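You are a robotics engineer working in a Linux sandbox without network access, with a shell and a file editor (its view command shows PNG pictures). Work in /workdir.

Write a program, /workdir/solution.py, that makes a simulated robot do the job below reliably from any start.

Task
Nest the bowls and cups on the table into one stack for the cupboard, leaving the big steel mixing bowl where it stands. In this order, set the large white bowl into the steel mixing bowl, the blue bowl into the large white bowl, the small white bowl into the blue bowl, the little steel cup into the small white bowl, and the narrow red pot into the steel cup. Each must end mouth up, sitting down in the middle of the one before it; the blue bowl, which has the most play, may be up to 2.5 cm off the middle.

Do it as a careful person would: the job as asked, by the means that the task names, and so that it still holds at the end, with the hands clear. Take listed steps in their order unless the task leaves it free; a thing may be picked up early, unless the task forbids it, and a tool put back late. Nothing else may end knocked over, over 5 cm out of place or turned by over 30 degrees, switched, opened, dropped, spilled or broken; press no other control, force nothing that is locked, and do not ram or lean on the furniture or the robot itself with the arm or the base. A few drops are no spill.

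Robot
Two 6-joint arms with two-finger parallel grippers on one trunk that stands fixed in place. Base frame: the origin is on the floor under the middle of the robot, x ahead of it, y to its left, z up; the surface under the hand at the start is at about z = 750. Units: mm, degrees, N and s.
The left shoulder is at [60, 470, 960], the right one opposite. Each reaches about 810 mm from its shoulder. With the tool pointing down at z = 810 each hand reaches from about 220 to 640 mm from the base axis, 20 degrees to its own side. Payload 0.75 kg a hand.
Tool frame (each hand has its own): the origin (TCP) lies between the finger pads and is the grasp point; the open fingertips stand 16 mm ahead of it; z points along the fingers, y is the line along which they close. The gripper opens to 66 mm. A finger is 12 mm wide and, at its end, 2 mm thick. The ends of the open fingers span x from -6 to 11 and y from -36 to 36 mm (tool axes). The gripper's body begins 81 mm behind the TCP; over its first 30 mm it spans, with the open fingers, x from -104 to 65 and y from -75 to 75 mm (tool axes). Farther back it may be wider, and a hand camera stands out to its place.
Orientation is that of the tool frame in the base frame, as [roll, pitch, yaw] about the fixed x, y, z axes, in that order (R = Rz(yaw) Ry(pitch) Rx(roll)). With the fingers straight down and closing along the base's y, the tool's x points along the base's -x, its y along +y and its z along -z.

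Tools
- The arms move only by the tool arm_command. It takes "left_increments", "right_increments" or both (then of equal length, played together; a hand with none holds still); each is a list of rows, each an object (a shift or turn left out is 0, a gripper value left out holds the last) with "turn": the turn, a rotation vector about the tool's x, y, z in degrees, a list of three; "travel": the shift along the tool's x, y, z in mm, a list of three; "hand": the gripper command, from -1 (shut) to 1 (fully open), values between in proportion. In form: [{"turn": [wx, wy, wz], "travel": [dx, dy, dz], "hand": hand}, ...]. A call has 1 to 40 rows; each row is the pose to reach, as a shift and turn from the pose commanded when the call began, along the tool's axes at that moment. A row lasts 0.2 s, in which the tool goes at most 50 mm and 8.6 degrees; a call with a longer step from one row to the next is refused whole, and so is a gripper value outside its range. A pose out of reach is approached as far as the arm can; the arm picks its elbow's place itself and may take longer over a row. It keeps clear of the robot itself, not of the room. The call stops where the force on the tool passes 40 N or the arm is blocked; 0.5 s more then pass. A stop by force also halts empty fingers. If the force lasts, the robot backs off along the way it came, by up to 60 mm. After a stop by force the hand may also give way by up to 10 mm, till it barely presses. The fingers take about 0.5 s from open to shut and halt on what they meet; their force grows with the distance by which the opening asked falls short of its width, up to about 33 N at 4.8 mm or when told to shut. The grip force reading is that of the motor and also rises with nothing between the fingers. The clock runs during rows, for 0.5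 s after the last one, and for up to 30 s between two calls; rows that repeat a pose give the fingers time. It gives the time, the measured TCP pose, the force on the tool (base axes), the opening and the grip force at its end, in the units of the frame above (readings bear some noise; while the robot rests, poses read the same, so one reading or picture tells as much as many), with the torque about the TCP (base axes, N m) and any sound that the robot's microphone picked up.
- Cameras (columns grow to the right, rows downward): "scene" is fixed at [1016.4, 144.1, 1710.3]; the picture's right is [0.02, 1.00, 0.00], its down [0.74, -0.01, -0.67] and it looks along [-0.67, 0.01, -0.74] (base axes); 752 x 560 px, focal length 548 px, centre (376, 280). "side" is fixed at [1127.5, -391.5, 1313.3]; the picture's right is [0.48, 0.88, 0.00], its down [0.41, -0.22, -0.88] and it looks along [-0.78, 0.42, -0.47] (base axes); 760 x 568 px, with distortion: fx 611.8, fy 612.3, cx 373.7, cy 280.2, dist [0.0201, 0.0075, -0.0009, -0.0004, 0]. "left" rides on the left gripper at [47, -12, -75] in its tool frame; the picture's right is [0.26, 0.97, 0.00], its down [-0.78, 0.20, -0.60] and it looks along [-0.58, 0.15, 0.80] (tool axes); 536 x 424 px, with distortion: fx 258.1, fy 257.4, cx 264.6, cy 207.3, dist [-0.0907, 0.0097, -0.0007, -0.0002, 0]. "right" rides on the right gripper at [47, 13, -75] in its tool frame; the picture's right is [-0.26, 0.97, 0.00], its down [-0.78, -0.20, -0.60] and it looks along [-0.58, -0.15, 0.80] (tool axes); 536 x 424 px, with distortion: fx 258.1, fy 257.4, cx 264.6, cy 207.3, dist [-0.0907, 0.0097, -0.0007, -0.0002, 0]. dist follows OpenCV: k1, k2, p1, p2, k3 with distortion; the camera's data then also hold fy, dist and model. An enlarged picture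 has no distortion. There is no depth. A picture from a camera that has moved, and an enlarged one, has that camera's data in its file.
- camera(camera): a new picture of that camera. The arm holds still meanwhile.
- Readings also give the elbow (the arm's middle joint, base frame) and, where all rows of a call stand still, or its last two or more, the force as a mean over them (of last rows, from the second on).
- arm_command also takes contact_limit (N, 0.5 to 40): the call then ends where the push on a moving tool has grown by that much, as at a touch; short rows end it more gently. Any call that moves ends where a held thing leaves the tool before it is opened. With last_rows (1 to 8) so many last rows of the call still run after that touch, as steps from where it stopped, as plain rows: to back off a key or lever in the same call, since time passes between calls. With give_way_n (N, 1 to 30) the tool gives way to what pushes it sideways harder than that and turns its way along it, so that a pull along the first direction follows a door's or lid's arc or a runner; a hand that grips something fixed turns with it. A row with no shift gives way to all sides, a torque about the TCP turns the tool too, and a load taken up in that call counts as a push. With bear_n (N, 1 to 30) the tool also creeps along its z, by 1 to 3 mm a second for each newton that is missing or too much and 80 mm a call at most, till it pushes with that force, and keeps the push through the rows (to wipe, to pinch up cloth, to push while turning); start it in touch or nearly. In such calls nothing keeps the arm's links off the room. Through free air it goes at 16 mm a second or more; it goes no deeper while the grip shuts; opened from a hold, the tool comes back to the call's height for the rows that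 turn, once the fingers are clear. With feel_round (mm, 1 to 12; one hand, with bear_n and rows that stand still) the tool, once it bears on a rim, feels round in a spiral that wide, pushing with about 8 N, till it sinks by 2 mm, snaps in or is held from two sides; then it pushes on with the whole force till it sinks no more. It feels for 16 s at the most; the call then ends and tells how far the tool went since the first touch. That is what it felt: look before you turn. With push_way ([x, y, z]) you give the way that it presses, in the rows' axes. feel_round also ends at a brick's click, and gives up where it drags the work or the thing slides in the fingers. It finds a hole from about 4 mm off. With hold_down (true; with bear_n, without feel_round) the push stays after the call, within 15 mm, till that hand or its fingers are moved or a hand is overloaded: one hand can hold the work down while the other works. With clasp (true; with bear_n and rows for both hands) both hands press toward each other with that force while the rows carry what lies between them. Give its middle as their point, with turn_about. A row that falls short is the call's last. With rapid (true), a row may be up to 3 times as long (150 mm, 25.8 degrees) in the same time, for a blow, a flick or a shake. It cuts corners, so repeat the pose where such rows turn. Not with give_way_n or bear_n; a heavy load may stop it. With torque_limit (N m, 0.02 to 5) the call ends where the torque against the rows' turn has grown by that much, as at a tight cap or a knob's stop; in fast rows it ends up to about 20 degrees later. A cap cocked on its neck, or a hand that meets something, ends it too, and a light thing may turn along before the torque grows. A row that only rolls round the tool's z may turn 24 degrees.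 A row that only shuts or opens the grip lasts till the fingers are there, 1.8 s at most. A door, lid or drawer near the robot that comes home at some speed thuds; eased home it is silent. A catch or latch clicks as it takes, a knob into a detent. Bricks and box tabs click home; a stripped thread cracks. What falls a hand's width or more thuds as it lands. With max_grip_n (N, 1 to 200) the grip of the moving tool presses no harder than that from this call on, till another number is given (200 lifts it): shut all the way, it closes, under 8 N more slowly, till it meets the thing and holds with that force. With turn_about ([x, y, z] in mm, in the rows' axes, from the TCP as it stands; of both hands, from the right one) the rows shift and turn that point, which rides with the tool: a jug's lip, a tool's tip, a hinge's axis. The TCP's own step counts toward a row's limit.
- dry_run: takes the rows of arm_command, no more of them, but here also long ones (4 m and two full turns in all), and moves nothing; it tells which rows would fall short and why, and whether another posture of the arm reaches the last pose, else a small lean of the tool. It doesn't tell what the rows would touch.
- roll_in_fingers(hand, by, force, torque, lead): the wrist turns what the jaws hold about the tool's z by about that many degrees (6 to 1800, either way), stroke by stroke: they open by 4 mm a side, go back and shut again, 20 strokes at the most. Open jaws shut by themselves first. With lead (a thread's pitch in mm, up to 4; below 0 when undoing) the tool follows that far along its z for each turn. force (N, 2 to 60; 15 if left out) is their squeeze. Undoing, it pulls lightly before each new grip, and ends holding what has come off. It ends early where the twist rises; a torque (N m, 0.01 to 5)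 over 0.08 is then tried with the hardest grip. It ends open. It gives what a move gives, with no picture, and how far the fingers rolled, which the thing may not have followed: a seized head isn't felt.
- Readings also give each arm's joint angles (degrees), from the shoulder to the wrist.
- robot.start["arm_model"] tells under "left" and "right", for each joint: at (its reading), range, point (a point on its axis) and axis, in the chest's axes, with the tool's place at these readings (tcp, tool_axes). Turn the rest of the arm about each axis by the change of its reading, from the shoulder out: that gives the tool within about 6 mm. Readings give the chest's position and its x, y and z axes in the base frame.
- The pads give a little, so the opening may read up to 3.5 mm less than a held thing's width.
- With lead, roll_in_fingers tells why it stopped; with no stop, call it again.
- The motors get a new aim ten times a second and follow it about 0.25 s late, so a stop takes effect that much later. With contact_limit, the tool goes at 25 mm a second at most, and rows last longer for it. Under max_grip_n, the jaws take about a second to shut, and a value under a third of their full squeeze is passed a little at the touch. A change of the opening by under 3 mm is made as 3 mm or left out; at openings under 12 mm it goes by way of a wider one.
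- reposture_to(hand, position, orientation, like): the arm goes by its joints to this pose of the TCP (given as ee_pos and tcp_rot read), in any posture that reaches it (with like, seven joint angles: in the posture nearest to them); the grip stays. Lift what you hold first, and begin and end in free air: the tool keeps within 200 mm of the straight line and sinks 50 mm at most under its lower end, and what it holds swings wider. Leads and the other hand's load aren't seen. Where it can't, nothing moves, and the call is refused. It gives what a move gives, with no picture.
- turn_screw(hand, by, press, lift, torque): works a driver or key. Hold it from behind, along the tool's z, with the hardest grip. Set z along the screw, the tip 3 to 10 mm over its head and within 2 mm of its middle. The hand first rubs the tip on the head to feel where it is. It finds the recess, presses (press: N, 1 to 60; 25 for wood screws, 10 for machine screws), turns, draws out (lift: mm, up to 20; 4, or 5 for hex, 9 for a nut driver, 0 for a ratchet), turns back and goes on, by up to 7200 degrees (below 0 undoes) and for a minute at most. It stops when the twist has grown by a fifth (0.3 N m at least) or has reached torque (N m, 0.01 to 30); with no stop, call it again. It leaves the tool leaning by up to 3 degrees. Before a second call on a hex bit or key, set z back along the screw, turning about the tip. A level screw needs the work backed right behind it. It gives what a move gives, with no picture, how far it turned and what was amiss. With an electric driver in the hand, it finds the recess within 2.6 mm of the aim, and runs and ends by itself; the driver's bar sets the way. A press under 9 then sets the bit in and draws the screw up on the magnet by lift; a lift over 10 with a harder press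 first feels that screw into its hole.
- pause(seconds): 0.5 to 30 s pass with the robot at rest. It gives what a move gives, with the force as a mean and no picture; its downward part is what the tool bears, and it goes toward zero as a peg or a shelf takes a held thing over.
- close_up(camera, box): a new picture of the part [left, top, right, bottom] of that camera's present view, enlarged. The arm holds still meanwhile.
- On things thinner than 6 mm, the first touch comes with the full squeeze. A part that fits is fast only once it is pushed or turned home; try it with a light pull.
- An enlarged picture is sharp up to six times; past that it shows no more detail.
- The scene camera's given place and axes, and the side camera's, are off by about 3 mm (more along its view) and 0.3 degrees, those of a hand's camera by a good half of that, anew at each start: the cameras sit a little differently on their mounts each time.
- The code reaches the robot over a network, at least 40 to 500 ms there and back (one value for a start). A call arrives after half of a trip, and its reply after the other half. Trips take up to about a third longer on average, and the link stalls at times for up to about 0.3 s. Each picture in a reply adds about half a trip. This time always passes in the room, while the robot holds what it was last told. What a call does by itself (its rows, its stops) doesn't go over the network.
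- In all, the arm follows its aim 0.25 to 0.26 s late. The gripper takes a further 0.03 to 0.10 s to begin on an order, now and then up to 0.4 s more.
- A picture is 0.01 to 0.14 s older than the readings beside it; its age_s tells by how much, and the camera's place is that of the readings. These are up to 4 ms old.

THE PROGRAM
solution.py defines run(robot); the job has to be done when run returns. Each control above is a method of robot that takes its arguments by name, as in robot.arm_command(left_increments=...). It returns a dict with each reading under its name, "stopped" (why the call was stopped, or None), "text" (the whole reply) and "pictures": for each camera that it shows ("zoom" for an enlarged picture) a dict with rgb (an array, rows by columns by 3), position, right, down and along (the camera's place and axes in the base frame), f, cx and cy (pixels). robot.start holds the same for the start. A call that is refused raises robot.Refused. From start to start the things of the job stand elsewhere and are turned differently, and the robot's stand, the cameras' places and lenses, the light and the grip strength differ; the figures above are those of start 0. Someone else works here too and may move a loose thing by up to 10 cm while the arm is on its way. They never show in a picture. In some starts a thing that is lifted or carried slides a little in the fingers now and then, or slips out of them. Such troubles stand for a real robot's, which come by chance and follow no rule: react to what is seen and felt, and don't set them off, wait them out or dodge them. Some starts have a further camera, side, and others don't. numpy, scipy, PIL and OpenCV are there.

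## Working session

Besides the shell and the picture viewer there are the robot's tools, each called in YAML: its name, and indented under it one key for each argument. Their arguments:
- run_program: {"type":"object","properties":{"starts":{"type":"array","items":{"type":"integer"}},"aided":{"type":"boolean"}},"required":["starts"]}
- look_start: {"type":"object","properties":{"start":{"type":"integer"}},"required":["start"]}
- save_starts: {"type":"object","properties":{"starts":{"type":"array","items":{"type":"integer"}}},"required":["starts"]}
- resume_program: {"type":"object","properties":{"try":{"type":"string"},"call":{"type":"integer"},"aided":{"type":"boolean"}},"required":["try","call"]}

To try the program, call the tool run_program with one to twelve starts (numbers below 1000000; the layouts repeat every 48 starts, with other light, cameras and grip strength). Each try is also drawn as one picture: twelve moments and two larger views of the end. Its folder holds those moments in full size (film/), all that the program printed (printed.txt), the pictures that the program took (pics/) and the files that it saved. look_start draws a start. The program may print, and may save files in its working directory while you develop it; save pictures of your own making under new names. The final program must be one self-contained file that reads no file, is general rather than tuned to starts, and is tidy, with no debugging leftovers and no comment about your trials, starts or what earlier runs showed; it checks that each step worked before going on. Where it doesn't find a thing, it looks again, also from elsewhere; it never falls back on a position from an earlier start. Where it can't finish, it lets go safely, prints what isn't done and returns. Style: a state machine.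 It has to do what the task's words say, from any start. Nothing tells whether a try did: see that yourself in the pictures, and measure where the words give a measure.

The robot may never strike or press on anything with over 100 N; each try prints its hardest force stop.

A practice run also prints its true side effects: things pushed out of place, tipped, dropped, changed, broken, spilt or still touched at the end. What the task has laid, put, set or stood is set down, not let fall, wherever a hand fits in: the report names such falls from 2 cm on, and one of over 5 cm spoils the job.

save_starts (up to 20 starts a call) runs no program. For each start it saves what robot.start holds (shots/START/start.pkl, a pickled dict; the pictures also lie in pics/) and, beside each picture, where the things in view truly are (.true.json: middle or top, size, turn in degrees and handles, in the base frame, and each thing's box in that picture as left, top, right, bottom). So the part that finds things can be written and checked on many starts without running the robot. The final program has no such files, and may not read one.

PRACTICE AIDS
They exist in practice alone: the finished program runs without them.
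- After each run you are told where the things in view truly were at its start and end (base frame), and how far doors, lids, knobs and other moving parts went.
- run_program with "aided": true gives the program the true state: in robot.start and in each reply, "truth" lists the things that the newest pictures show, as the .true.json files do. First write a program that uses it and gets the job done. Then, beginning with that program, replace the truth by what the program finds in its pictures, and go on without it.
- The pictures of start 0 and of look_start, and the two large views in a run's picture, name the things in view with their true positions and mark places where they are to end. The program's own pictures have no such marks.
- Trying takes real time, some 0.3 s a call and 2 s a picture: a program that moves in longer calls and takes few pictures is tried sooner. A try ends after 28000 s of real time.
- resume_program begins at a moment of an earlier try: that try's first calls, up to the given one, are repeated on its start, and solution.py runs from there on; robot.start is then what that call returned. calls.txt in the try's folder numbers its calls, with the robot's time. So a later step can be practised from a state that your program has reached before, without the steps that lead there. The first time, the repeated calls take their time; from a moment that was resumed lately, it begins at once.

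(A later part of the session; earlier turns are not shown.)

```bash
cd /workdir && cat src/c_arm.py && cat src/d_plan.py
```

```text
# ------------------------------------------------------------------- the arms

SHOULDER = np.array([60.0, -470.0, 960.0])    # of the right arm; the left one is its mirror image
UPPER_ARM = np.array([60.0, 0.0, 300.0])
FOREARM, WRIST_TO_TCP = 300.0, 199.8
REACH = 600.0                                 # shoulder to wrist, short of a straight elbow
JOINT_RANGE = np.array([[-60, -60, 22, -120, 8, -171], [120, 68, 172, 120, 122, 171]])
COMPLIANCE = np.array([0, 0.33, 0.25, 1.0, 1.0, 1.0])    # degrees for each N m of load
PARKED = np.array([-20.0, -25.0, 110.0, 0.0, 90.0, -90.0])


class Trouble(Exception):
    """A step did not go as it should."""


def forward(joints):
    """Tool pose of the right arm."""
    upper = turn(2, joints[0]) @ turn(1, joints[1])
    fore = upper @ turn(1, joints[2] - 90)
    tool = fore @ turn(0, joints[3]) @ turn(1, joints[4]) @ turn(0, joints[5]) @ turn(1, 90)
    return pose(tool, SHOULDER + upper @ UPPER_ARM + FOREARM * fore[:, 0] + WRIST_TO_TCP * tool[:, 2])


def wrist_of(tool):
    return tool[:3, 3] - WRIST_TO_TCP * tool[:3, 2] - SHOULDER


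def inverse(tool):
    """Joint angles of the right arm, elbow up."""
    wrist = wrist_of(tool)
    upper, span = np.linalg.norm(UPPER_ARM), np.linalg.norm(wrist)
    cosines = [(upper ** 2 + span ** 2 - FOREARM ** 2) / (2 * upper * span),
               (upper ** 2 + FOREARM ** 2 - span ** 2) / (2 * upper * FOREARM), wrist[2] / span]
    at_shoulder, at_elbow, from_above = np.degrees(np.arccos(np.clip(cosines, -1, 1)))
    waist, crook = np.degrees(np.arctan2([wrist[1], UPPER_ARM[0]], [wrist[0], UPPER_ARM[2]]))
    shoulder, elbow = from_above - at_shoulder - crook, 180 - at_elbow + crook
    rest = (turn(2, waist) @ turn(1, shoulder + elbow - 90)).T @ tool[:3, :3] @ turn(1, -90)
    hand = np.arctan2([rest[1, 0], np.hypot(*rest[0, 1:]), rest[0, 1]], [-rest[2, 0], rest[0, 0], rest[0, 2]])
    return np.r_[waist, shoulder, elbow, np.degrees(hand)]


def joint_room(joints):
    """Degrees to the nearest end of a joint's working range."""
    return float(np.minimum(joints - JOINT_RANGE[0], JOINT_RANGE[1] - joints).min())


def joint_path(start, end, shares):
    """Joints on the way on which the wrist swings about the waist and a level load stays level."""
    tools = [forward(np.r_[0, joints[1:]]) for joints in (start, end)]
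    wrists = [wrist_of(tool) for tool in tools]
    whole_turn = motion_between(*tools)[3:]
    path = []
    for share in shares:
        rotation = Rotation.from_rotvec(share * whole_turn, degrees=True).as_matrix() @ tools[0][:3, :3]
        wrist = wrists[0] + share * (wrists[1] - wrists[0])
        joints = inverse(pose(rotation, SHOULDER + wrist + WRIST_TO_TCP * rotation[:, 2]))
        path.append(np.r_[start[0] + share * (end[0] - start[0]), joints[1:]])


class Arm:
    """One arm: where its hand truly is, and moves that allow for its soft, sticking joints."""

    def __init__(self, robot, hand):
        self.robot, self.hand = robot, hand
        self.side = 1 if hand == "left" else -1
        self.read(robot.start)
        self.commanded = self.joints.copy()
        self.in_step = False    # whether the commanded joints are known for certain
        self.camera_mount = np.linalg.inv(self.as_read(self.joints)) @ camera_pose(robot.start["pictures"][hand])
        # What the readings miss: joint offsets, a shift along the tool's axes, and a drifting [shift, turn].
        self.errors = np.zeros(15)
        self.covariance = np.diag(np.r_[0.4, 0.4, 0.8, 1.5, 1.5, 2.5, [3.5] * 3, 6, 6, 2, [1.0] * 3] ** 2)
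        self.looked_from = self.tool
        self.extra_lag = {1: np.zeros(6), -1: np.zeros(6)}
        self.held = None    # Rim, in the tool frame

    def mirrored(self, frame):
        mirror = np.diag([1, -self.side, 1, 1])
        return mirror @ frame @ mirror

    def as_read(self, joints):
        return self.mirrored(forward(joints))

    def true_pose(self, joints, errors):
        tool = self.as_read(joints + errors[:6])
        tool = shifted(tool, tool[:3, :3] @ errors[6:9])
        return twist(errors[9:], tool[:3, 3]) @ tool

    @property
    def tool(self):
        return self.true_pose(self.joints, self.errors)

    def plain(self, tool):
        """A true tool pose as the right arm's links would have to make it."""
        tool = twist(-self.errors[9:], tool[:3, 3]) @ tool
        return self.mirrored(shifted(tool, -tool[:3, :3] @ self.errors[6:9]))

    def joints_for(self, tool):
        return inverse(self.plain(tool)) - self.errors[:6]

    def within_reach(self, tool):
        """The pose itself, or drawn in toward the shoulder, at its height, till the arm reaches it."""
        wrist = wrist_of(self.plain(tool)) * [1, -self.side, 1]
        excess = np.hypot(*wrist[:2]) - np.sqrt(REACH ** 2 - wrist[2] ** 2)
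        return shifted(tool, -max(excess, 0) * unit(wrist * [1, 1, 0]))

    def pose_doubt(self):
        """Covariance of the tool's [shift, turn], and how that depends on the errors."""
        tool = self.tool
        gone = np.linalg.norm(motion_between(self.looked_from, tool) * [1, 1, 1, 3, 3, 3])
        self.looked_from = tool
        self.unsettle(np.array([2.5, 2.5, 1.5, 0.4, 0.4, 0.3]) * np.clip(np.sqrt(gone / 200), 0.35, 1))
        sensitivity = np.column_stack([motion_between(tool, self.true_pose(self.joints, self.errors + 0.1 * nudge))
                                       for nudge in np.eye(15)]) * 10
        return sensitivity @ self.covariance @ sensitivity.T, sensitivity

    def unsettle(self, spread):
        self.covariance[9:, 9:] += np.diag(np.square(spread))

    def learn(self, motion, after, before, sensitivity):
        """Take in a picture's word that the tool lies off by this motion."""
        gain = self.covariance @ sensitivity.T @ np.linalg.inv(before)
        self.errors += gain @ motion
        self.covariance -= 0.97 * gain @ (before - after) @ gain.T

    def read(self, reply):
        rotation = Rotation.from_euler("xyz", reply[self.hand + "_tcp_rot"], degrees=True).as_matrix()
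        self.joints = inverse(self.mirrored(pose(rotation, reply[self.hand + "_ee_pos"])))
        self.gap = reply[self.hand + "_finger_gap"]

    def view(self):
        """A new picture from this hand's camera."""
        view = View(self.robot.camera(camera=self.hand)["pictures"][self.hand])
        self.joints = inverse(self.mirrored(view.frame @ np.linalg.inv(self.camera_mount)))
        view.frame = self.tool @ self.camera_mount
        view.mask_fingers(self.tool, self.gap)
        return view

    def usual_lag(self, joints, way):
        """Reading less command for joints that last turned this way (1 or -1)."""
        tool = self.as_read(joints)
        lag = -0.13 * way * np.ones(6)
        lag[1:3] = (0.1, 0.05) if way > 0 else (0.8 + np.hypot(*wrist_of(forward(joints))[:2]) / 300, 0.77)
        if self.held:
            rise = [apply(self.as_read(joints + nudge) - tool, self.held.centre)[2] for nudge in np.eye(6)]
            torque = -self.held.vessel.weight * np.degrees(rise) / 1000
            lag += COMPLIANCE * (torque - 0.35 * way * np.abs(torque))
        return lag

    def play(self, commands, gap=None):
        """Send joint commands as rows, with rows put between those that lie too far apart."""
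        steps = [self.commanded]
        for joints in commands:
            motion = motion_between(self.as_read(steps[-1]), self.as_read(joints))
            parts = int(max(np.linalg.norm(motion[:3]) / 45, np.linalg.norm(motion[3:]) / 7.8)) + 1
            steps.extend(np.linspace(steps[-1], joints, parts + 1)[1:])
        for first in range(1, len(steps), 40):
            origin, rows = np.linalg.inv(self.as_read(self.commanded)), []
            for joints in steps[first:first + 40]:
                motion = motion_between(np.eye(4), origin @ self.as_read(joints))
                rows.append({"travel": motion[:3].tolist(), "turn": motion[3:].tolist()})
            if gap is not None:
                rows[0]["hand"] = gap / 33 - 1
            reply = self.robot.arm_command(**{self.hand + "_increments": rows})
            self.read(reply)
            self.commanded = joints
            if reply["stopped"] or "out of reach" in reply["text"]:
                self.commanded, self.in_step = self.joints.copy(), False
                raise Trouble(f"the {self.hand} arm stopped: {reply['stopped'] or 'out of reach'}")

    def go(self, goal, pace, gap=None):
        """One eased move to these joints, at about pace mm a row."""
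        motion = motion_between(forward(self.joints), forward(goal))
        rows = int(max(np.linalg.norm(motion[:3]) / pace, np.linalg.norm(motion[3:]) / min(pace / 4, 6))) + 1
        shares = np.linspace(0, 1, rows + 1)
        path = joint_path(self.joints, goal, shares - 0.08 * np.sin(2 * np.pi * shares))
        if joint_room(path) < min(joint_room(self.joints), 0) - 3.5:
            raise Trouble(f"the {self.hand} arm cannot go there")
        commands, ways, turned_at = [], np.zeros(6), path[0]
        lag = self.joints - self.commanded
        for joints in path[1:]:
            turning = np.abs(joints - turned_at) > [0.05, 0.08, 0.12, 0.15, 0.15, 0.3]
            ways = np.where(turning, np.sign(joints - turned_at), ways)
            turned_at = np.where(turning, joints, turned_at)
            for way in (1, -1):
                lag = np.where(ways == way, self.usual_lag(joints, way) + self.extra_lag[way], lag)
            commands.append(joints - lag)
        # The first row takes up the slack of joints that reverse, so that all set off together.
        self.play([commands[0] - (path[1] - path[0])] + commands + [commands[-1]], gap)
        for way in (1, -1):
            missed = np.where(ways == way, self.joints - goal, 0)
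            self.extra_lag[way] = np.clip(self.extra_lag[way] + 0.8 * missed, -2.5, 2.5)

    def move(self, tool, pace=30, within=None, gap=None):
        """Bring the hand to a true pose; with within (mm), trim till it is that near."""
        goal = self.joints_for(tool)
        self.go(goal, pace, gap)
        for _ in range(3):
            if within is None or np.linalg.norm(motion_between(self.tool, tool)) < within:
                break
            self.go(goal, pace)

    def set_gap(self, gap):
        self.play([self.commanded] * 2, gap)

    def take_load(self, held):
        """Note that a vessel (or None) now hangs in the fingers."""
        weight = (held or self.held).vessel.weight
        self.unsettle(weight * np.array([0.3, 0.3, 0.7, 0.2, 0.2, 0.05]))
        self.held = held
        self.extra_lag = {1: np.zeros(6), -1: np.zeros(6)}

    def get_in_step(self):
        """In free air: make the commanded pose known again, by one move to a pose given outright."""
        if not self.in_step:
            goal = self.joints - self.usual_lag(self.joints, -1)
            tool = self.as_read(goal)
            angles = Rotation.from_matrix(tool[:3, :3]).as_euler("xyz", degrees=True)
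            self.read(self.robot.reposture_to(hand=self.hand, position=tool[:3, 3].tolist(), orientation=angles.tolist(),
                                              like=np.insert(goal, 2, 0).tolist()))
            self.commanded, self.in_step = goal, True
            self.extra_lag = {1: np.zeros(6), -1: np.zeros(6)}


# ------------------------------------------------------------------- planning

STACK_TOP = TABLE_Z + MIXING_BOWL.height
CARRY_Z = STACK_TOP + 28     # of a carried vessel's foot
TRAVEL_Z = STACK_TOP + 70    # of the TCP of an empty hand
SHELF_EDGE_X, SHELF_TOP_Z = 175.0, 838.0    # the robot's own shelf, which bears the arms
OPENING = 30.0

BODY = np.array([(x, y, -81) for x in (-30, 0, 30) for y in range(-75, 76, 15)]
                + [(x, y, -81) for x in (48, 65) for y in (-25, 0, 25)]
                + [(x, y, z) for x, z in ((-50, -105), (-70, -104), (-87, -98), (-104, -92)) for y in (-24, 0, 24)],
                float)


def clearance(tool, rims, gap):
    """Least distance of the hand from these vessels, the table and the robot's shelf and arm bases."""
    fingers = [(x, side * (gap / 2 + thickness), z)
               for z, least, most, thickness in FINGER for x in (least, most) for side in (1, -1)]
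    points = apply(tool, np.vstack([BODY, fingers]) if gap else BODY)
    x, y, z = points.T
    from_base = np.hypot(x - SHOULDER[0], np.abs(y) + SHOULDER[1])
    fixed = [np.hypot(np.maximum(beside, 0), np.maximum(above, 0)).min()
             for beside, above in ((x - SHELF_EDGE_X, z - SHELF_TOP_Z), (from_base - 115, z - SHELF_TOP_Z - 12),
                                   (from_base - 85, z - SHOULDER[2]), (0 * x, z - TABLE_Z))]
    return min(fixed + [rim.distance(points) for rim in rims])


@dataclass(frozen=True, eq=False)
class Pinch:
    """A way to take a vessel by its wall."""
    arm: Arm
    outward: np.ndarray    # from the vessel's middle toward the fingers
    swing: float           # degrees by which the fingers slant along the wall, which adds reach

    def wall(self, rim):
        """The pinched point of the rim, and the axes of a hand that points straight down the wall."""
        vessel = rim.vessel
        outward = unit(self.outward - (self.outward @ rim.axis) * rim.axis)
        down = -unit(rim.axis + np.tan(np.radians(vessel.lean)) * outward)
        along = self.arm.side * np.cross(outward, rim.axis)
        return pose(np.column_stack([along, np.cross(down, along), down]),
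                    rim.centre + (0.985 * vessel.radius - vessel.lip / 2) * outward)

    def tool(self, rim, clear=None):
        """The tool pose that holds the rim or, with clear, has its fingertips that far over it."""
        bite = rim.vessel.bite
        slant = turn(1, self.swing)
        tips = np.array([0.6 * bite * np.tan(np.radians(self.swing)), 0, bite if clear is None else -clear])
        return self.wall(rim) @ pose(slant, tips - FINGER[0][0] * slant[:, 2])

    def lookout(self, rim):
        """Where the hand stops on its way to look at the vessel."""
        tool = self.tool(rim, clear=20)
        return self.arm.within_reach(shifted(tool, max(TRAVEL_Z - tool[2, 3], 70) * UP))


def seat_in(container, vessel, height=0.0):
    """The rim of a vessel that sits in the middle of the container, or is that much higher."""
    return Rim(vessel, container.foot + (vessel.seat + vessel.height + height) * container.axis, container.axis)


def entry_height(vessel):
    """From this height over its seat down, a vessel has to be on the container's axis."""
    return STEEL_CUP.height + 12 if vessel is RED_POT else 45


def carried_to(tool, held, goal, spin=0.0):
    """The tool pose, turned least from this one and then spun about the goal's axis, that brings the held rim there."""
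    rim = held.moved(tool)
    upright = Rotation.align_vectors([goal.axis], [rim.axis])[0]
    rotation = (Rotation.from_rotvec(spin * goal.axis, degrees=True) * upright).as_matrix()
    return pose(rotation, goal.centre - rotation @ rim.centre) @ tool


def strain(arm, tools, room):
    """A cost for working at these poses with this much room round the hand; infinite where it can't be done."""
    joints = np.array([arm.joints_for(tool) for tool in tools])
    if joint_room(joints) < 0 or room < 5:
        return np.inf
    return (max(45 - joints[:, 2].min(), 0) ** 2 / 15 + max(joints[:, 2].max() - 155, 0)
            + max(25 - joints[:, 4].min(), 0) + max(10 - joint_room(joints), 0) * 2
            + np.abs(joints[:, 3]).max() / 10 + max(30 - room, 0) ** 2 / 10)


def plan_setting(arm, tool, held, seat, rims):
    """The cost and the tool pose of the best way to set the held vessel on its seat."""
    options = []
    for spin in range(-180, 180, 8):
        there = carried_to(tool, held, seat, spin)
        poses = [there, shifted(there, entry_height(seat.vessel) * seat.axis)]
        if joint_room(arm.joints_for(poses[1])) >= 0:
            roll = abs(arm.joints_for(there)[5] + 90)
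            options.append((strain(arm, poses, clearance(there, rims, 0)) + roll / 10, there))
    return min(options, key=lambda option: option[0], default=(np.inf, None))


def plan_pinches(arms, rim, seat, rims):
    """The ways to take this vessel to its seat, best first."""
    others = [other for other in rims if other.vessel is not rim.vessel]
    apart = [other for other in others if other.cylindrical(rim.centre)[1] > other.vessel.radius]
    options = []
    for arm in arms:
        for swing in range(0, 43, 6):
            sample = Pinch(arm, seat.spokes(1)[0], swing).tool(seat)
            held = seat.moved(np.linalg.inv(sample))
            cost, there = plan_setting(arm, sample, held, seat, others)
            if np.isinf(cost):
                continue
            cost += abs(swing - (24 if rim.vessel.radius < 50 else 0)) * 0.7
            for outward in rim.spokes(36):
                pinch = Pinch(arm, outward, swing)
                tool = pinch.tool(rim)
                joints, final = arm.joints_for(tool), arm.joints_for(there)
                if joint_room(joints) < 0:
                    continue
                room = min(clearance(tool, others, 0), clearance(tool, apart, OPENING))
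                total = cost + strain(arm, [tool, pinch.tool(rim, clear=30)], room) + abs(final[5] - joints[5]) / 30
                if np.isfinite(total) and joint_room(joint_path(joints, final, np.linspace(0, 1, 12))) >= 0:
                    options.append((total, pinch))
    return [pinch for _, pinch in sorted(options, key=lambda option: option[0])]
```

```bash
cd /workdir && cat src/e_job.py && cat debug.py
```

```text
# -------------------------------------------------------------------- the job

WORK_MIDDLE, WORK_SPAN = (480.0, 0.0), (310, 520)
FIXED_CAMERA_DOUBT = np.diag([4, 4, 4, 0.35, 0.35, 0.35])
MOST_TRIES = 6    # for one vessel


class Job:
    """The state machine. Each state is a method that returns the next state."""

    def __init__(self, robot):
        self.robot = robot
        self.arms = [Arm(robot, hand) for hand in HANDS]
        self.fixed_cameras = [name for name in ("scene", "side") if name in robot.start["pictures"]]
        self.rims = {}     # where each vessel that is not in a hand was last seen
        self.level = 1     # so many vessels make up the stack
        self.tries = {vessel: 0 for vessel in STACK}
        self.pinch = None

    def run(self):
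        state = self.prepare
        while state:
            try:
                state = state()
            except (Trouble, self.robot.Refused) as trouble:
                print(f"{state.__name__}: {trouble}")
                state = self.after_trouble(state)

    def after_trouble(self, state):
        if state == self.give_up:
            return None
        self.tries[self.vessel] += 1
        return self.give_up if self.tries[self.vessel] > MOST_TRIES else self.recover

    @property
    def vessel(self):
        return STACK[min(self.level, len(STACK) - 1)]

    @property
    def known(self):
        return list(self.rims.values())

    def seat(self, height=0.0):
        return seat_in(self.rims[STACK[self.level - 1]], self.vessel, height)

    # ---- seeing

    def align(self, view, pivot, doubt, loose=()):
        """Correct the view's camera by the rims in it, and follow vessels that have been moved.

        Loose rims only hide others. Gives the vessels seen and the covariance of the correction.
        """
        given, loose = view.frame, list(loose)
        for again in (True, False):
            view.frame = given
            motion, covariance = fit_rims(view, self.known, loose, pivot, doubt)
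            view.frame = np.linalg.inv(twist(motion, pivot)) @ given
            marks = {rim.vessel: support(view, rim, self.known + loose) for rim in self.known}
            seen = [vessel for vessel, (share, borne) in marks.items() if share > 0.1 and borne > 0.6]
            missing = [vessel for vessel, (share, borne) in marks.items() if share > 0.25 and borne <= 0.6]
            if sum(marks[vessel][0] for vessel in seen) < 0.15:
                view.frame, seen = given, []
            if not (again and self.follow(view, missing, seen, loose)):
                break
        for vessel in seen:
            if marks[vessel][0] > 0.45:
                self.rims[vessel] = refit(view, self.rims[vessel], self.known + loose, [1, 1, 0, 0, 0, 0])
        return seen, covariance

    def follow(self, view, missing, seen, loose):
        """Look round for vessels that are not where they were. Tells whether any was found."""
        stack, moved = STACK[:self.level], False
        if any(vessel in seen for vessel in stack):
            missing = [vessel for vessel in missing if vessel not in stack]
        for vessel in missing:
            if vessel in stack[1:]:
                continue
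            found, merit = search(view, self.rims[vessel], self.known + loose, (135, 135))
            if merit > 0.65:
                offset = (found.centre - self.rims[vessel].centre) * [1, 1, 0]
                for member in stack if vessel in stack else [vessel]:
                    self.rims[member] = self.rims[member].moved(pose(np.eye(3), offset))
                moved = True
        return moved

    def look_from_room(self, camera="scene"):
        view = View(self.robot.camera(camera=camera)["pictures"][camera])
        return view, self.align(view, view.eye, FIXED_CAMERA_DOUBT)[0]

    def look(self, arm, loose=()):
        """A picture from a hand: tells where the hand, what it holds and the vessels round it are."""
        view, tool = arm.view(), arm.tool
        if arm.held:
            loose = [self.find_held(view, arm)]
            arm.held = loose[0].moved(np.linalg.inv(tool))
        before, sensitivity = arm.pose_doubt()
        seen, after = self.align(view, tool[:3, 3], np.linalg.cholesky(before), loose)
        if seen:
            motion = motion_between(tool, view.frame @ np.linalg.inv(arm.camera_mount))
            arm.learn(motion, after, before, sensitivity)
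        return view, seen

    def find_held(self, view, arm):
        """The rim of the held vessel, which may have slid or swung in the fingers."""
        tool = arm.tool
        doubt = np.kron(np.eye(2), tool[:3, :3]) * [2, 1.5, 2.5, 3, 4, 5]
        fits = []
        for scale in (1, 2.5):
            rim = refit(view, arm.held.moved(tool), [], scale * doubt, tool[:3, 3])
            fits.append((support(view, rim, [])[1], rim))
            if fits[-1][0] > 0.85:
                break
        borne, rim = max(fits, key=lambda fit: fit[0])
        if borne < 0.55 or arm.gap < 0.6:
            raise Trouble(f"the {rim.vessel.name} is not in the fingers as it should be")
        return rim

    def search_table(self, view):
        """Add the vessels that this view shows standing on the table."""
        for vessel in (*STACK[:4], RED_POT, STEEL_CUP):
            if vessel not in self.rims:
                anywhere = Rim(vessel, np.r_[WORK_MIDDLE, TABLE_Z + vessel.height], UP)
                found, merit = search(view, anywhere, self.known, WORK_SPAN)
                if merit > 0.6:
                    self.rims[vessel] = replace(found, centre=np.r_[found.centre[:2], anywhere.centre[2]])

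    # ---- moving

    def raise_hand(self, arm):
        if arm.tool[2, 3] < TRAVEL_Z - 10:
            arm.move(arm.within_reach(shifted(arm.tool, (TRAVEL_Z - arm.tool[2, 3]) * UP)), pace=20)

    def park(self, arm):
        if np.abs(arm.joints - PARKED).max() > 6:
            self.raise_hand(arm)
            arm.get_in_step()
            arm.go(PARKED, 40, OPENING)

    def overlook(self, arm, x, y):
        """Look down on the table from over this place (y counts toward the arm's own side)."""
        self.raise_hand(arm)
        arm.get_in_step()
        facing = turn(2, 180 - 50 * arm.side) @ turn(0, 180) @ turn(1, 15)
        arm.move(pose(facing, (x, arm.side * y, 1060)), pace=40, gap=14)
        return self.look(arm)

    def let_go(self):
        """Open just enough to free the wall, and draw the fingers off it."""
        arm, rim = self.arm, self.arm.held.moved(self.arm.tool)
        arm.take_load(None)
        arm.set_gap(13)
        away = -(arm.tool[:3, :3] @ turn(1, -self.pinch.swing))[:, 2]
        arm.move(arm.within_reach(shifted(arm.tool, (rim.vessel.bite + 15) * away)), pace=10)
        return rim

    # ---- the states

    def prepare(self):
        self.search_table(View(self.robot.start["pictures"]["scene"]))
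        for arm in self.arms:
            self.overlook(arm, 340, 210)
            self.park(arm)
        return self.survey

    def survey(self):
        """Find every vessel, from the room's cameras or else from the hands."""
        for camera in self.fixed_cameras:
            if len(self.rims) < len(STACK):
                self.search_table(self.look_from_room(camera)[0])
        for place in ((300, 120), (300, 330), (470, 250)):
            for arm in self.arms:
                if len(self.rims) < len(STACK):
                    self.search_table(self.overlook(arm, *place)[0])
                    self.park(arm)
        if len(self.rims) < len(STACK):
            raise Trouble("cannot find the " + ", ".join(v.name for v in STACK if v not in self.rims))
        return self.choose

    def choose(self):
        """Pick the hand and the pinch for the next vessel."""
        self.look_from_room()
        pinches = plan_pinches(self.arms, self.rims[self.vessel], self.seat(), self.known)
        if not pinches:
            raise Trouble(f"no hand can bring the {self.vessel.name} to the stack")
        self.pinch, self.arm = pinches[0], pinches[0].arm
        return self.approach

    def approach(self):
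        """Bring the open fingers astride the wall, looking again at each stage."""
        arm, pinch, vessel = self.arm, self.pinch, self.vessel
        planned = self.rims[vessel].centre
        arm.move(pinch.lookout(self.rims[vessel]), pace=40, gap=OPENING)
        for clear in (16, None, None, None, None):
            if vessel not in self.look(arm)[1]:
                raise Trouble(f"the {vessel.name} is not where it was")
            if np.linalg.norm(self.rims[vessel].centre - planned) > 20:
                self.park(arm)
                self.tries[vessel] += 0.5
                return self.choose
            goal = pinch.tool(self.rims[vessel], clear)
            miss = motion_between(arm.tool, goal)
            if np.linalg.norm(miss[:3]) < 3 and abs(miss[2]) < 1.8:
                return self.grip
            arm.move(goal, pace=12 if clear is None else 20, within=1.8 if clear is None else 4)
        return self.grip

    def grip(self):
        arm = self.arm
        arm.set_gap(0)
        if not 0.6 < arm.gap < 12:
            raise Trouble(f"the fingers missed the wall of the {self.vessel.name}")
        arm.take_load(self.rims.pop(self.vessel).moved(np.linalg.inv(arm.tool)))
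        self.look(arm)
        return self.lift

    def lift(self):
        """Raise the vessel a little, see how it hangs, then level it and go up to carrying height."""
        arm, vessel = self.arm, self.vessel
        start = arm.held.moved(arm.tool).centre
        for height, pace in ((start[2] + 20, 8), (CARRY_Z + vessel.height, 20)):
            goal = Rim(vessel, np.r_[start[:2], height], UP)
            arm.move(arm.within_reach(carried_to(arm.tool, arm.held, goal)), pace)
            self.look(arm)
        return self.carry

    def carry(self):
        arm, seat = self.arm, self.seat()
        cost, there = plan_setting(arm, arm.tool, arm.held, seat, self.known)
        if np.isinf(cost):
            raise Trouble(f"the {self.vessel.name} cannot be set in as it is held")
        arm.move(arm.within_reach(shifted(there, (CARRY_Z - seat.foot[2]) * UP)), pace=25)
        return self.lower

    def lower(self):
        """Go down the container's axis by stages, centring at each, till the vessel sits."""
        arm = self.arm
        self.look(arm)
        for height in (entry_height(self.vessel), 14, -1):
            for _ in range(3):
                goal = self.seat(height)
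                arm.move(arm.within_reach(carried_to(arm.tool, arm.held, goal)), pace=12 if height > 0 else 5, within=2)
                self.look(arm)
                rim, goal = arm.held.moved(arm.tool), self.seat(height)
                if np.linalg.norm(rim.foot - goal.foot) < 3 and angle_between(rim.axis, goal.axis) < 3:
                    break
        return self.release

    def release(self):
        arm, seat = self.arm, self.seat()
        rim = self.let_go()
        self.raise_hand(arm)
        view, _ = self.look(arm, [rim])
        rim = refit(view, rim, self.known, [4, 4, 3, 3, 3, 0])
        self.rims[self.vessel] = Rim(self.vessel, np.r_[rim.centre[:2], seat.centre[2]], UP)
        self.checked = rim
        self.park(arm)
        self.level += 1
        return self.choose if self.level < len(STACK) else None

    def recover(self):
        return self.give_up

    def give_up(self):
        return None


def run(robot):
    Job(robot).run()


# ======================= development only =======================
import pickle as _pk, time as _time
np.set_printoptions(precision=1, suppress=True, linewidth=250)
_N = dict(zip(STACK, ['steel mixing bowl', 'serving bowl', 'fruit bowl', 'cereal bowl', 'dosing cup', 'spoon pot']))
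_F = dict(zip(STACK, ['mixing bowl', 'serving bowl', 'fruit bowl', 'bowl', 'grinder cup', None]))
_out = open('dbg.txt', 'w'); _print = print
def _say(*a):
    import re
    _print(re.sub(r'\[ ', '[', re.sub(r' +', ' ', ' '.join(str(x) for x in a))), file=_out, flush=True)
def print(*a):
    _print(*a); _say('!!', *a)
class _Log:
    def __init__(s, robot):
        s.r = robot; s.start = robot.start; s.Refused = robot.Refused; s.f = open('log.pkl', 'wb'); s.tag = ''; s.n = 0; s.clock = 0; s.T = {}; s.fresh = {}
        s.dump('start', {}, robot.start)
    def dump(s, n, k, o):
        s.fresh = {(t['name'], 'centre' in t): t for t in o.get('truth', [])}; s.T.update(s.fresh); s.clock = o.get('clock', s.clock)
        o = dict(o); o['pictures'] = {c: dict(p, rgb=cv2.imencode('.jpg', p['rgb'], [cv2.IMWRITE_JPEG_QUALITY, 97, cv2.IMWRITE_JPEG_SAMPLING_FACTOR, cv2.IMWRITE_JPEG_SAMPLING_FACTOR_444])[1]) for c, p in o['pictures'].items()}
        _pk.dump((n, s.tag, k, o), s.f); s.f.flush()
        extra = [l for l in o['text'].split('\n') if not l.startswith(('clock', 'left_', 'right_', 'chest', 'taken')) and 'joints allow' not in l]
        if extra: _say('   TEXT', s.n, n, extra)
    def __getattr__(s, n):
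        def call(**k):
            o = getattr(s.r, n)(**k); s.n += 1; s.dump(n, k, o); return o
        return call
def _cmp(log, rim):
    t = log.fresh.get((_N[rim.vessel], True))
    mid = rim.centre - rim.axis * rim.vessel.height / 2
    txt = f'mid {mid} ax {np.degrees(rim.axis[:2])}'
    if t:
        txt += f" err {mid - t['centre']} T.tilt {t['tilt']}"
        f = log.fresh.get((_F[rim.vessel], False))
        if f and t['tilt']: txt += f" {np.degrees(unit(np.array(t['centre']) - f['top'])[:2]).round()}"
    return txt
def _draw(view, rims, name):
    im = np.ascontiguousarray(view.rgb[:, :, ::-1].clip(0, 255).astype(np.uint8))
    for r in rims:
        for e in contours(view, r, rims)[:1]:
            for u in e.pixels: cv2.circle(im, (int(u[0] * 16), int(u[1] * 16)), 14, (0, 255, 0), -1, cv2.LINE_AA, 4)
    cv2.imwrite(name, im)
def _patch():
    look = Job.look
    def look2(s, arm, *a, **k):
        before = arm.errors.copy(); t = _time.process_time()
        _pk.dump(('state', s.robot.tag, dict(hand=arm.hand, level=s.level, rims=[(STACK.index(r.vessel), r.centre, r.axis) for r in s.known], held=arm.held and (STACK.index(arm.held.vessel), arm.held.centre, arm.held.axis), errors=before, cov=arm.covariance.copy(), gap=arm.gap, looked=arm.looked_from), {'pictures': {}}), s.robot.f)
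        view, seen = look(s, arm, *a, **k)
        rims = s.known + ([arm.held.moved(arm.tool)] if arm.held else [])
        su = ' '.join(f'{STACK.index(r.vessel)}:{a:.1f}/{b:.2f}' for r in rims for a, b in [support(view, r, rims)] if a > 0.05)
        _say(f' {s.robot.n} look', arm.hand[0], 'corr', motion_between(arm.true_pose(arm.joints, before), arm.tool), su, f'{_time.process_time() - t:.1f}s')
        if arm.held: _say('      held', arm.held.centre, np.degrees(arm.held.axis[:2]), 'gap', arm.gap, _cmp(s.robot, rims[-1]))
        _draw(view, rims, f'v{s.robot.n:03d}_{s.robot.tag}.jpg')
        return view, seen
    Job.look = look2
    go = Arm.go
    def go2(s, goal, *a, **k):
        try: go(s, goal, *a, **k)
        finally: _say(f' {s.robot.n} go', s.hand[0], s.tool[:3, 3].round(), s.joints.round(), 'miss', motion_between(s.as_read(goal), s.as_read(s.joints)))
    Arm.go = go2
    import functools
    def wrap(name):
        f = getattr(Job, name)
        @functools.wraps(f)
        def g(s):
            s.robot.tag = name; _say(f'== {name} {s.vessel.name} call {s.robot.n} t={s.robot.clock}')
            r = f(s)
            if name == 'choose' and s.pinch: _say('   pinch', s.arm.hand, s.pinch.swing, s.pinch.outward)
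            if name in ('release', 'inspect'):
                if hasattr(s, 'checked'): _say('   CHECKED', _cmp(s.robot, s.checked))
                _say('   STACK', [(s.robot.T[(_N[v], True)]['centre'], s.robot.T[(_N[v], True)]['tilt']) for v in STACK[:s.level] if (_N[v], True) in s.robot.T])
            return r
        setattr(Job, name, g)
    names = list(Job.__dict__); names = names[names.index('prepare'):names.index('give_up') + 1]
    for name in names: wrap(name)
_patch()
def run(robot):
    Job(_Log(robot)).run()
```

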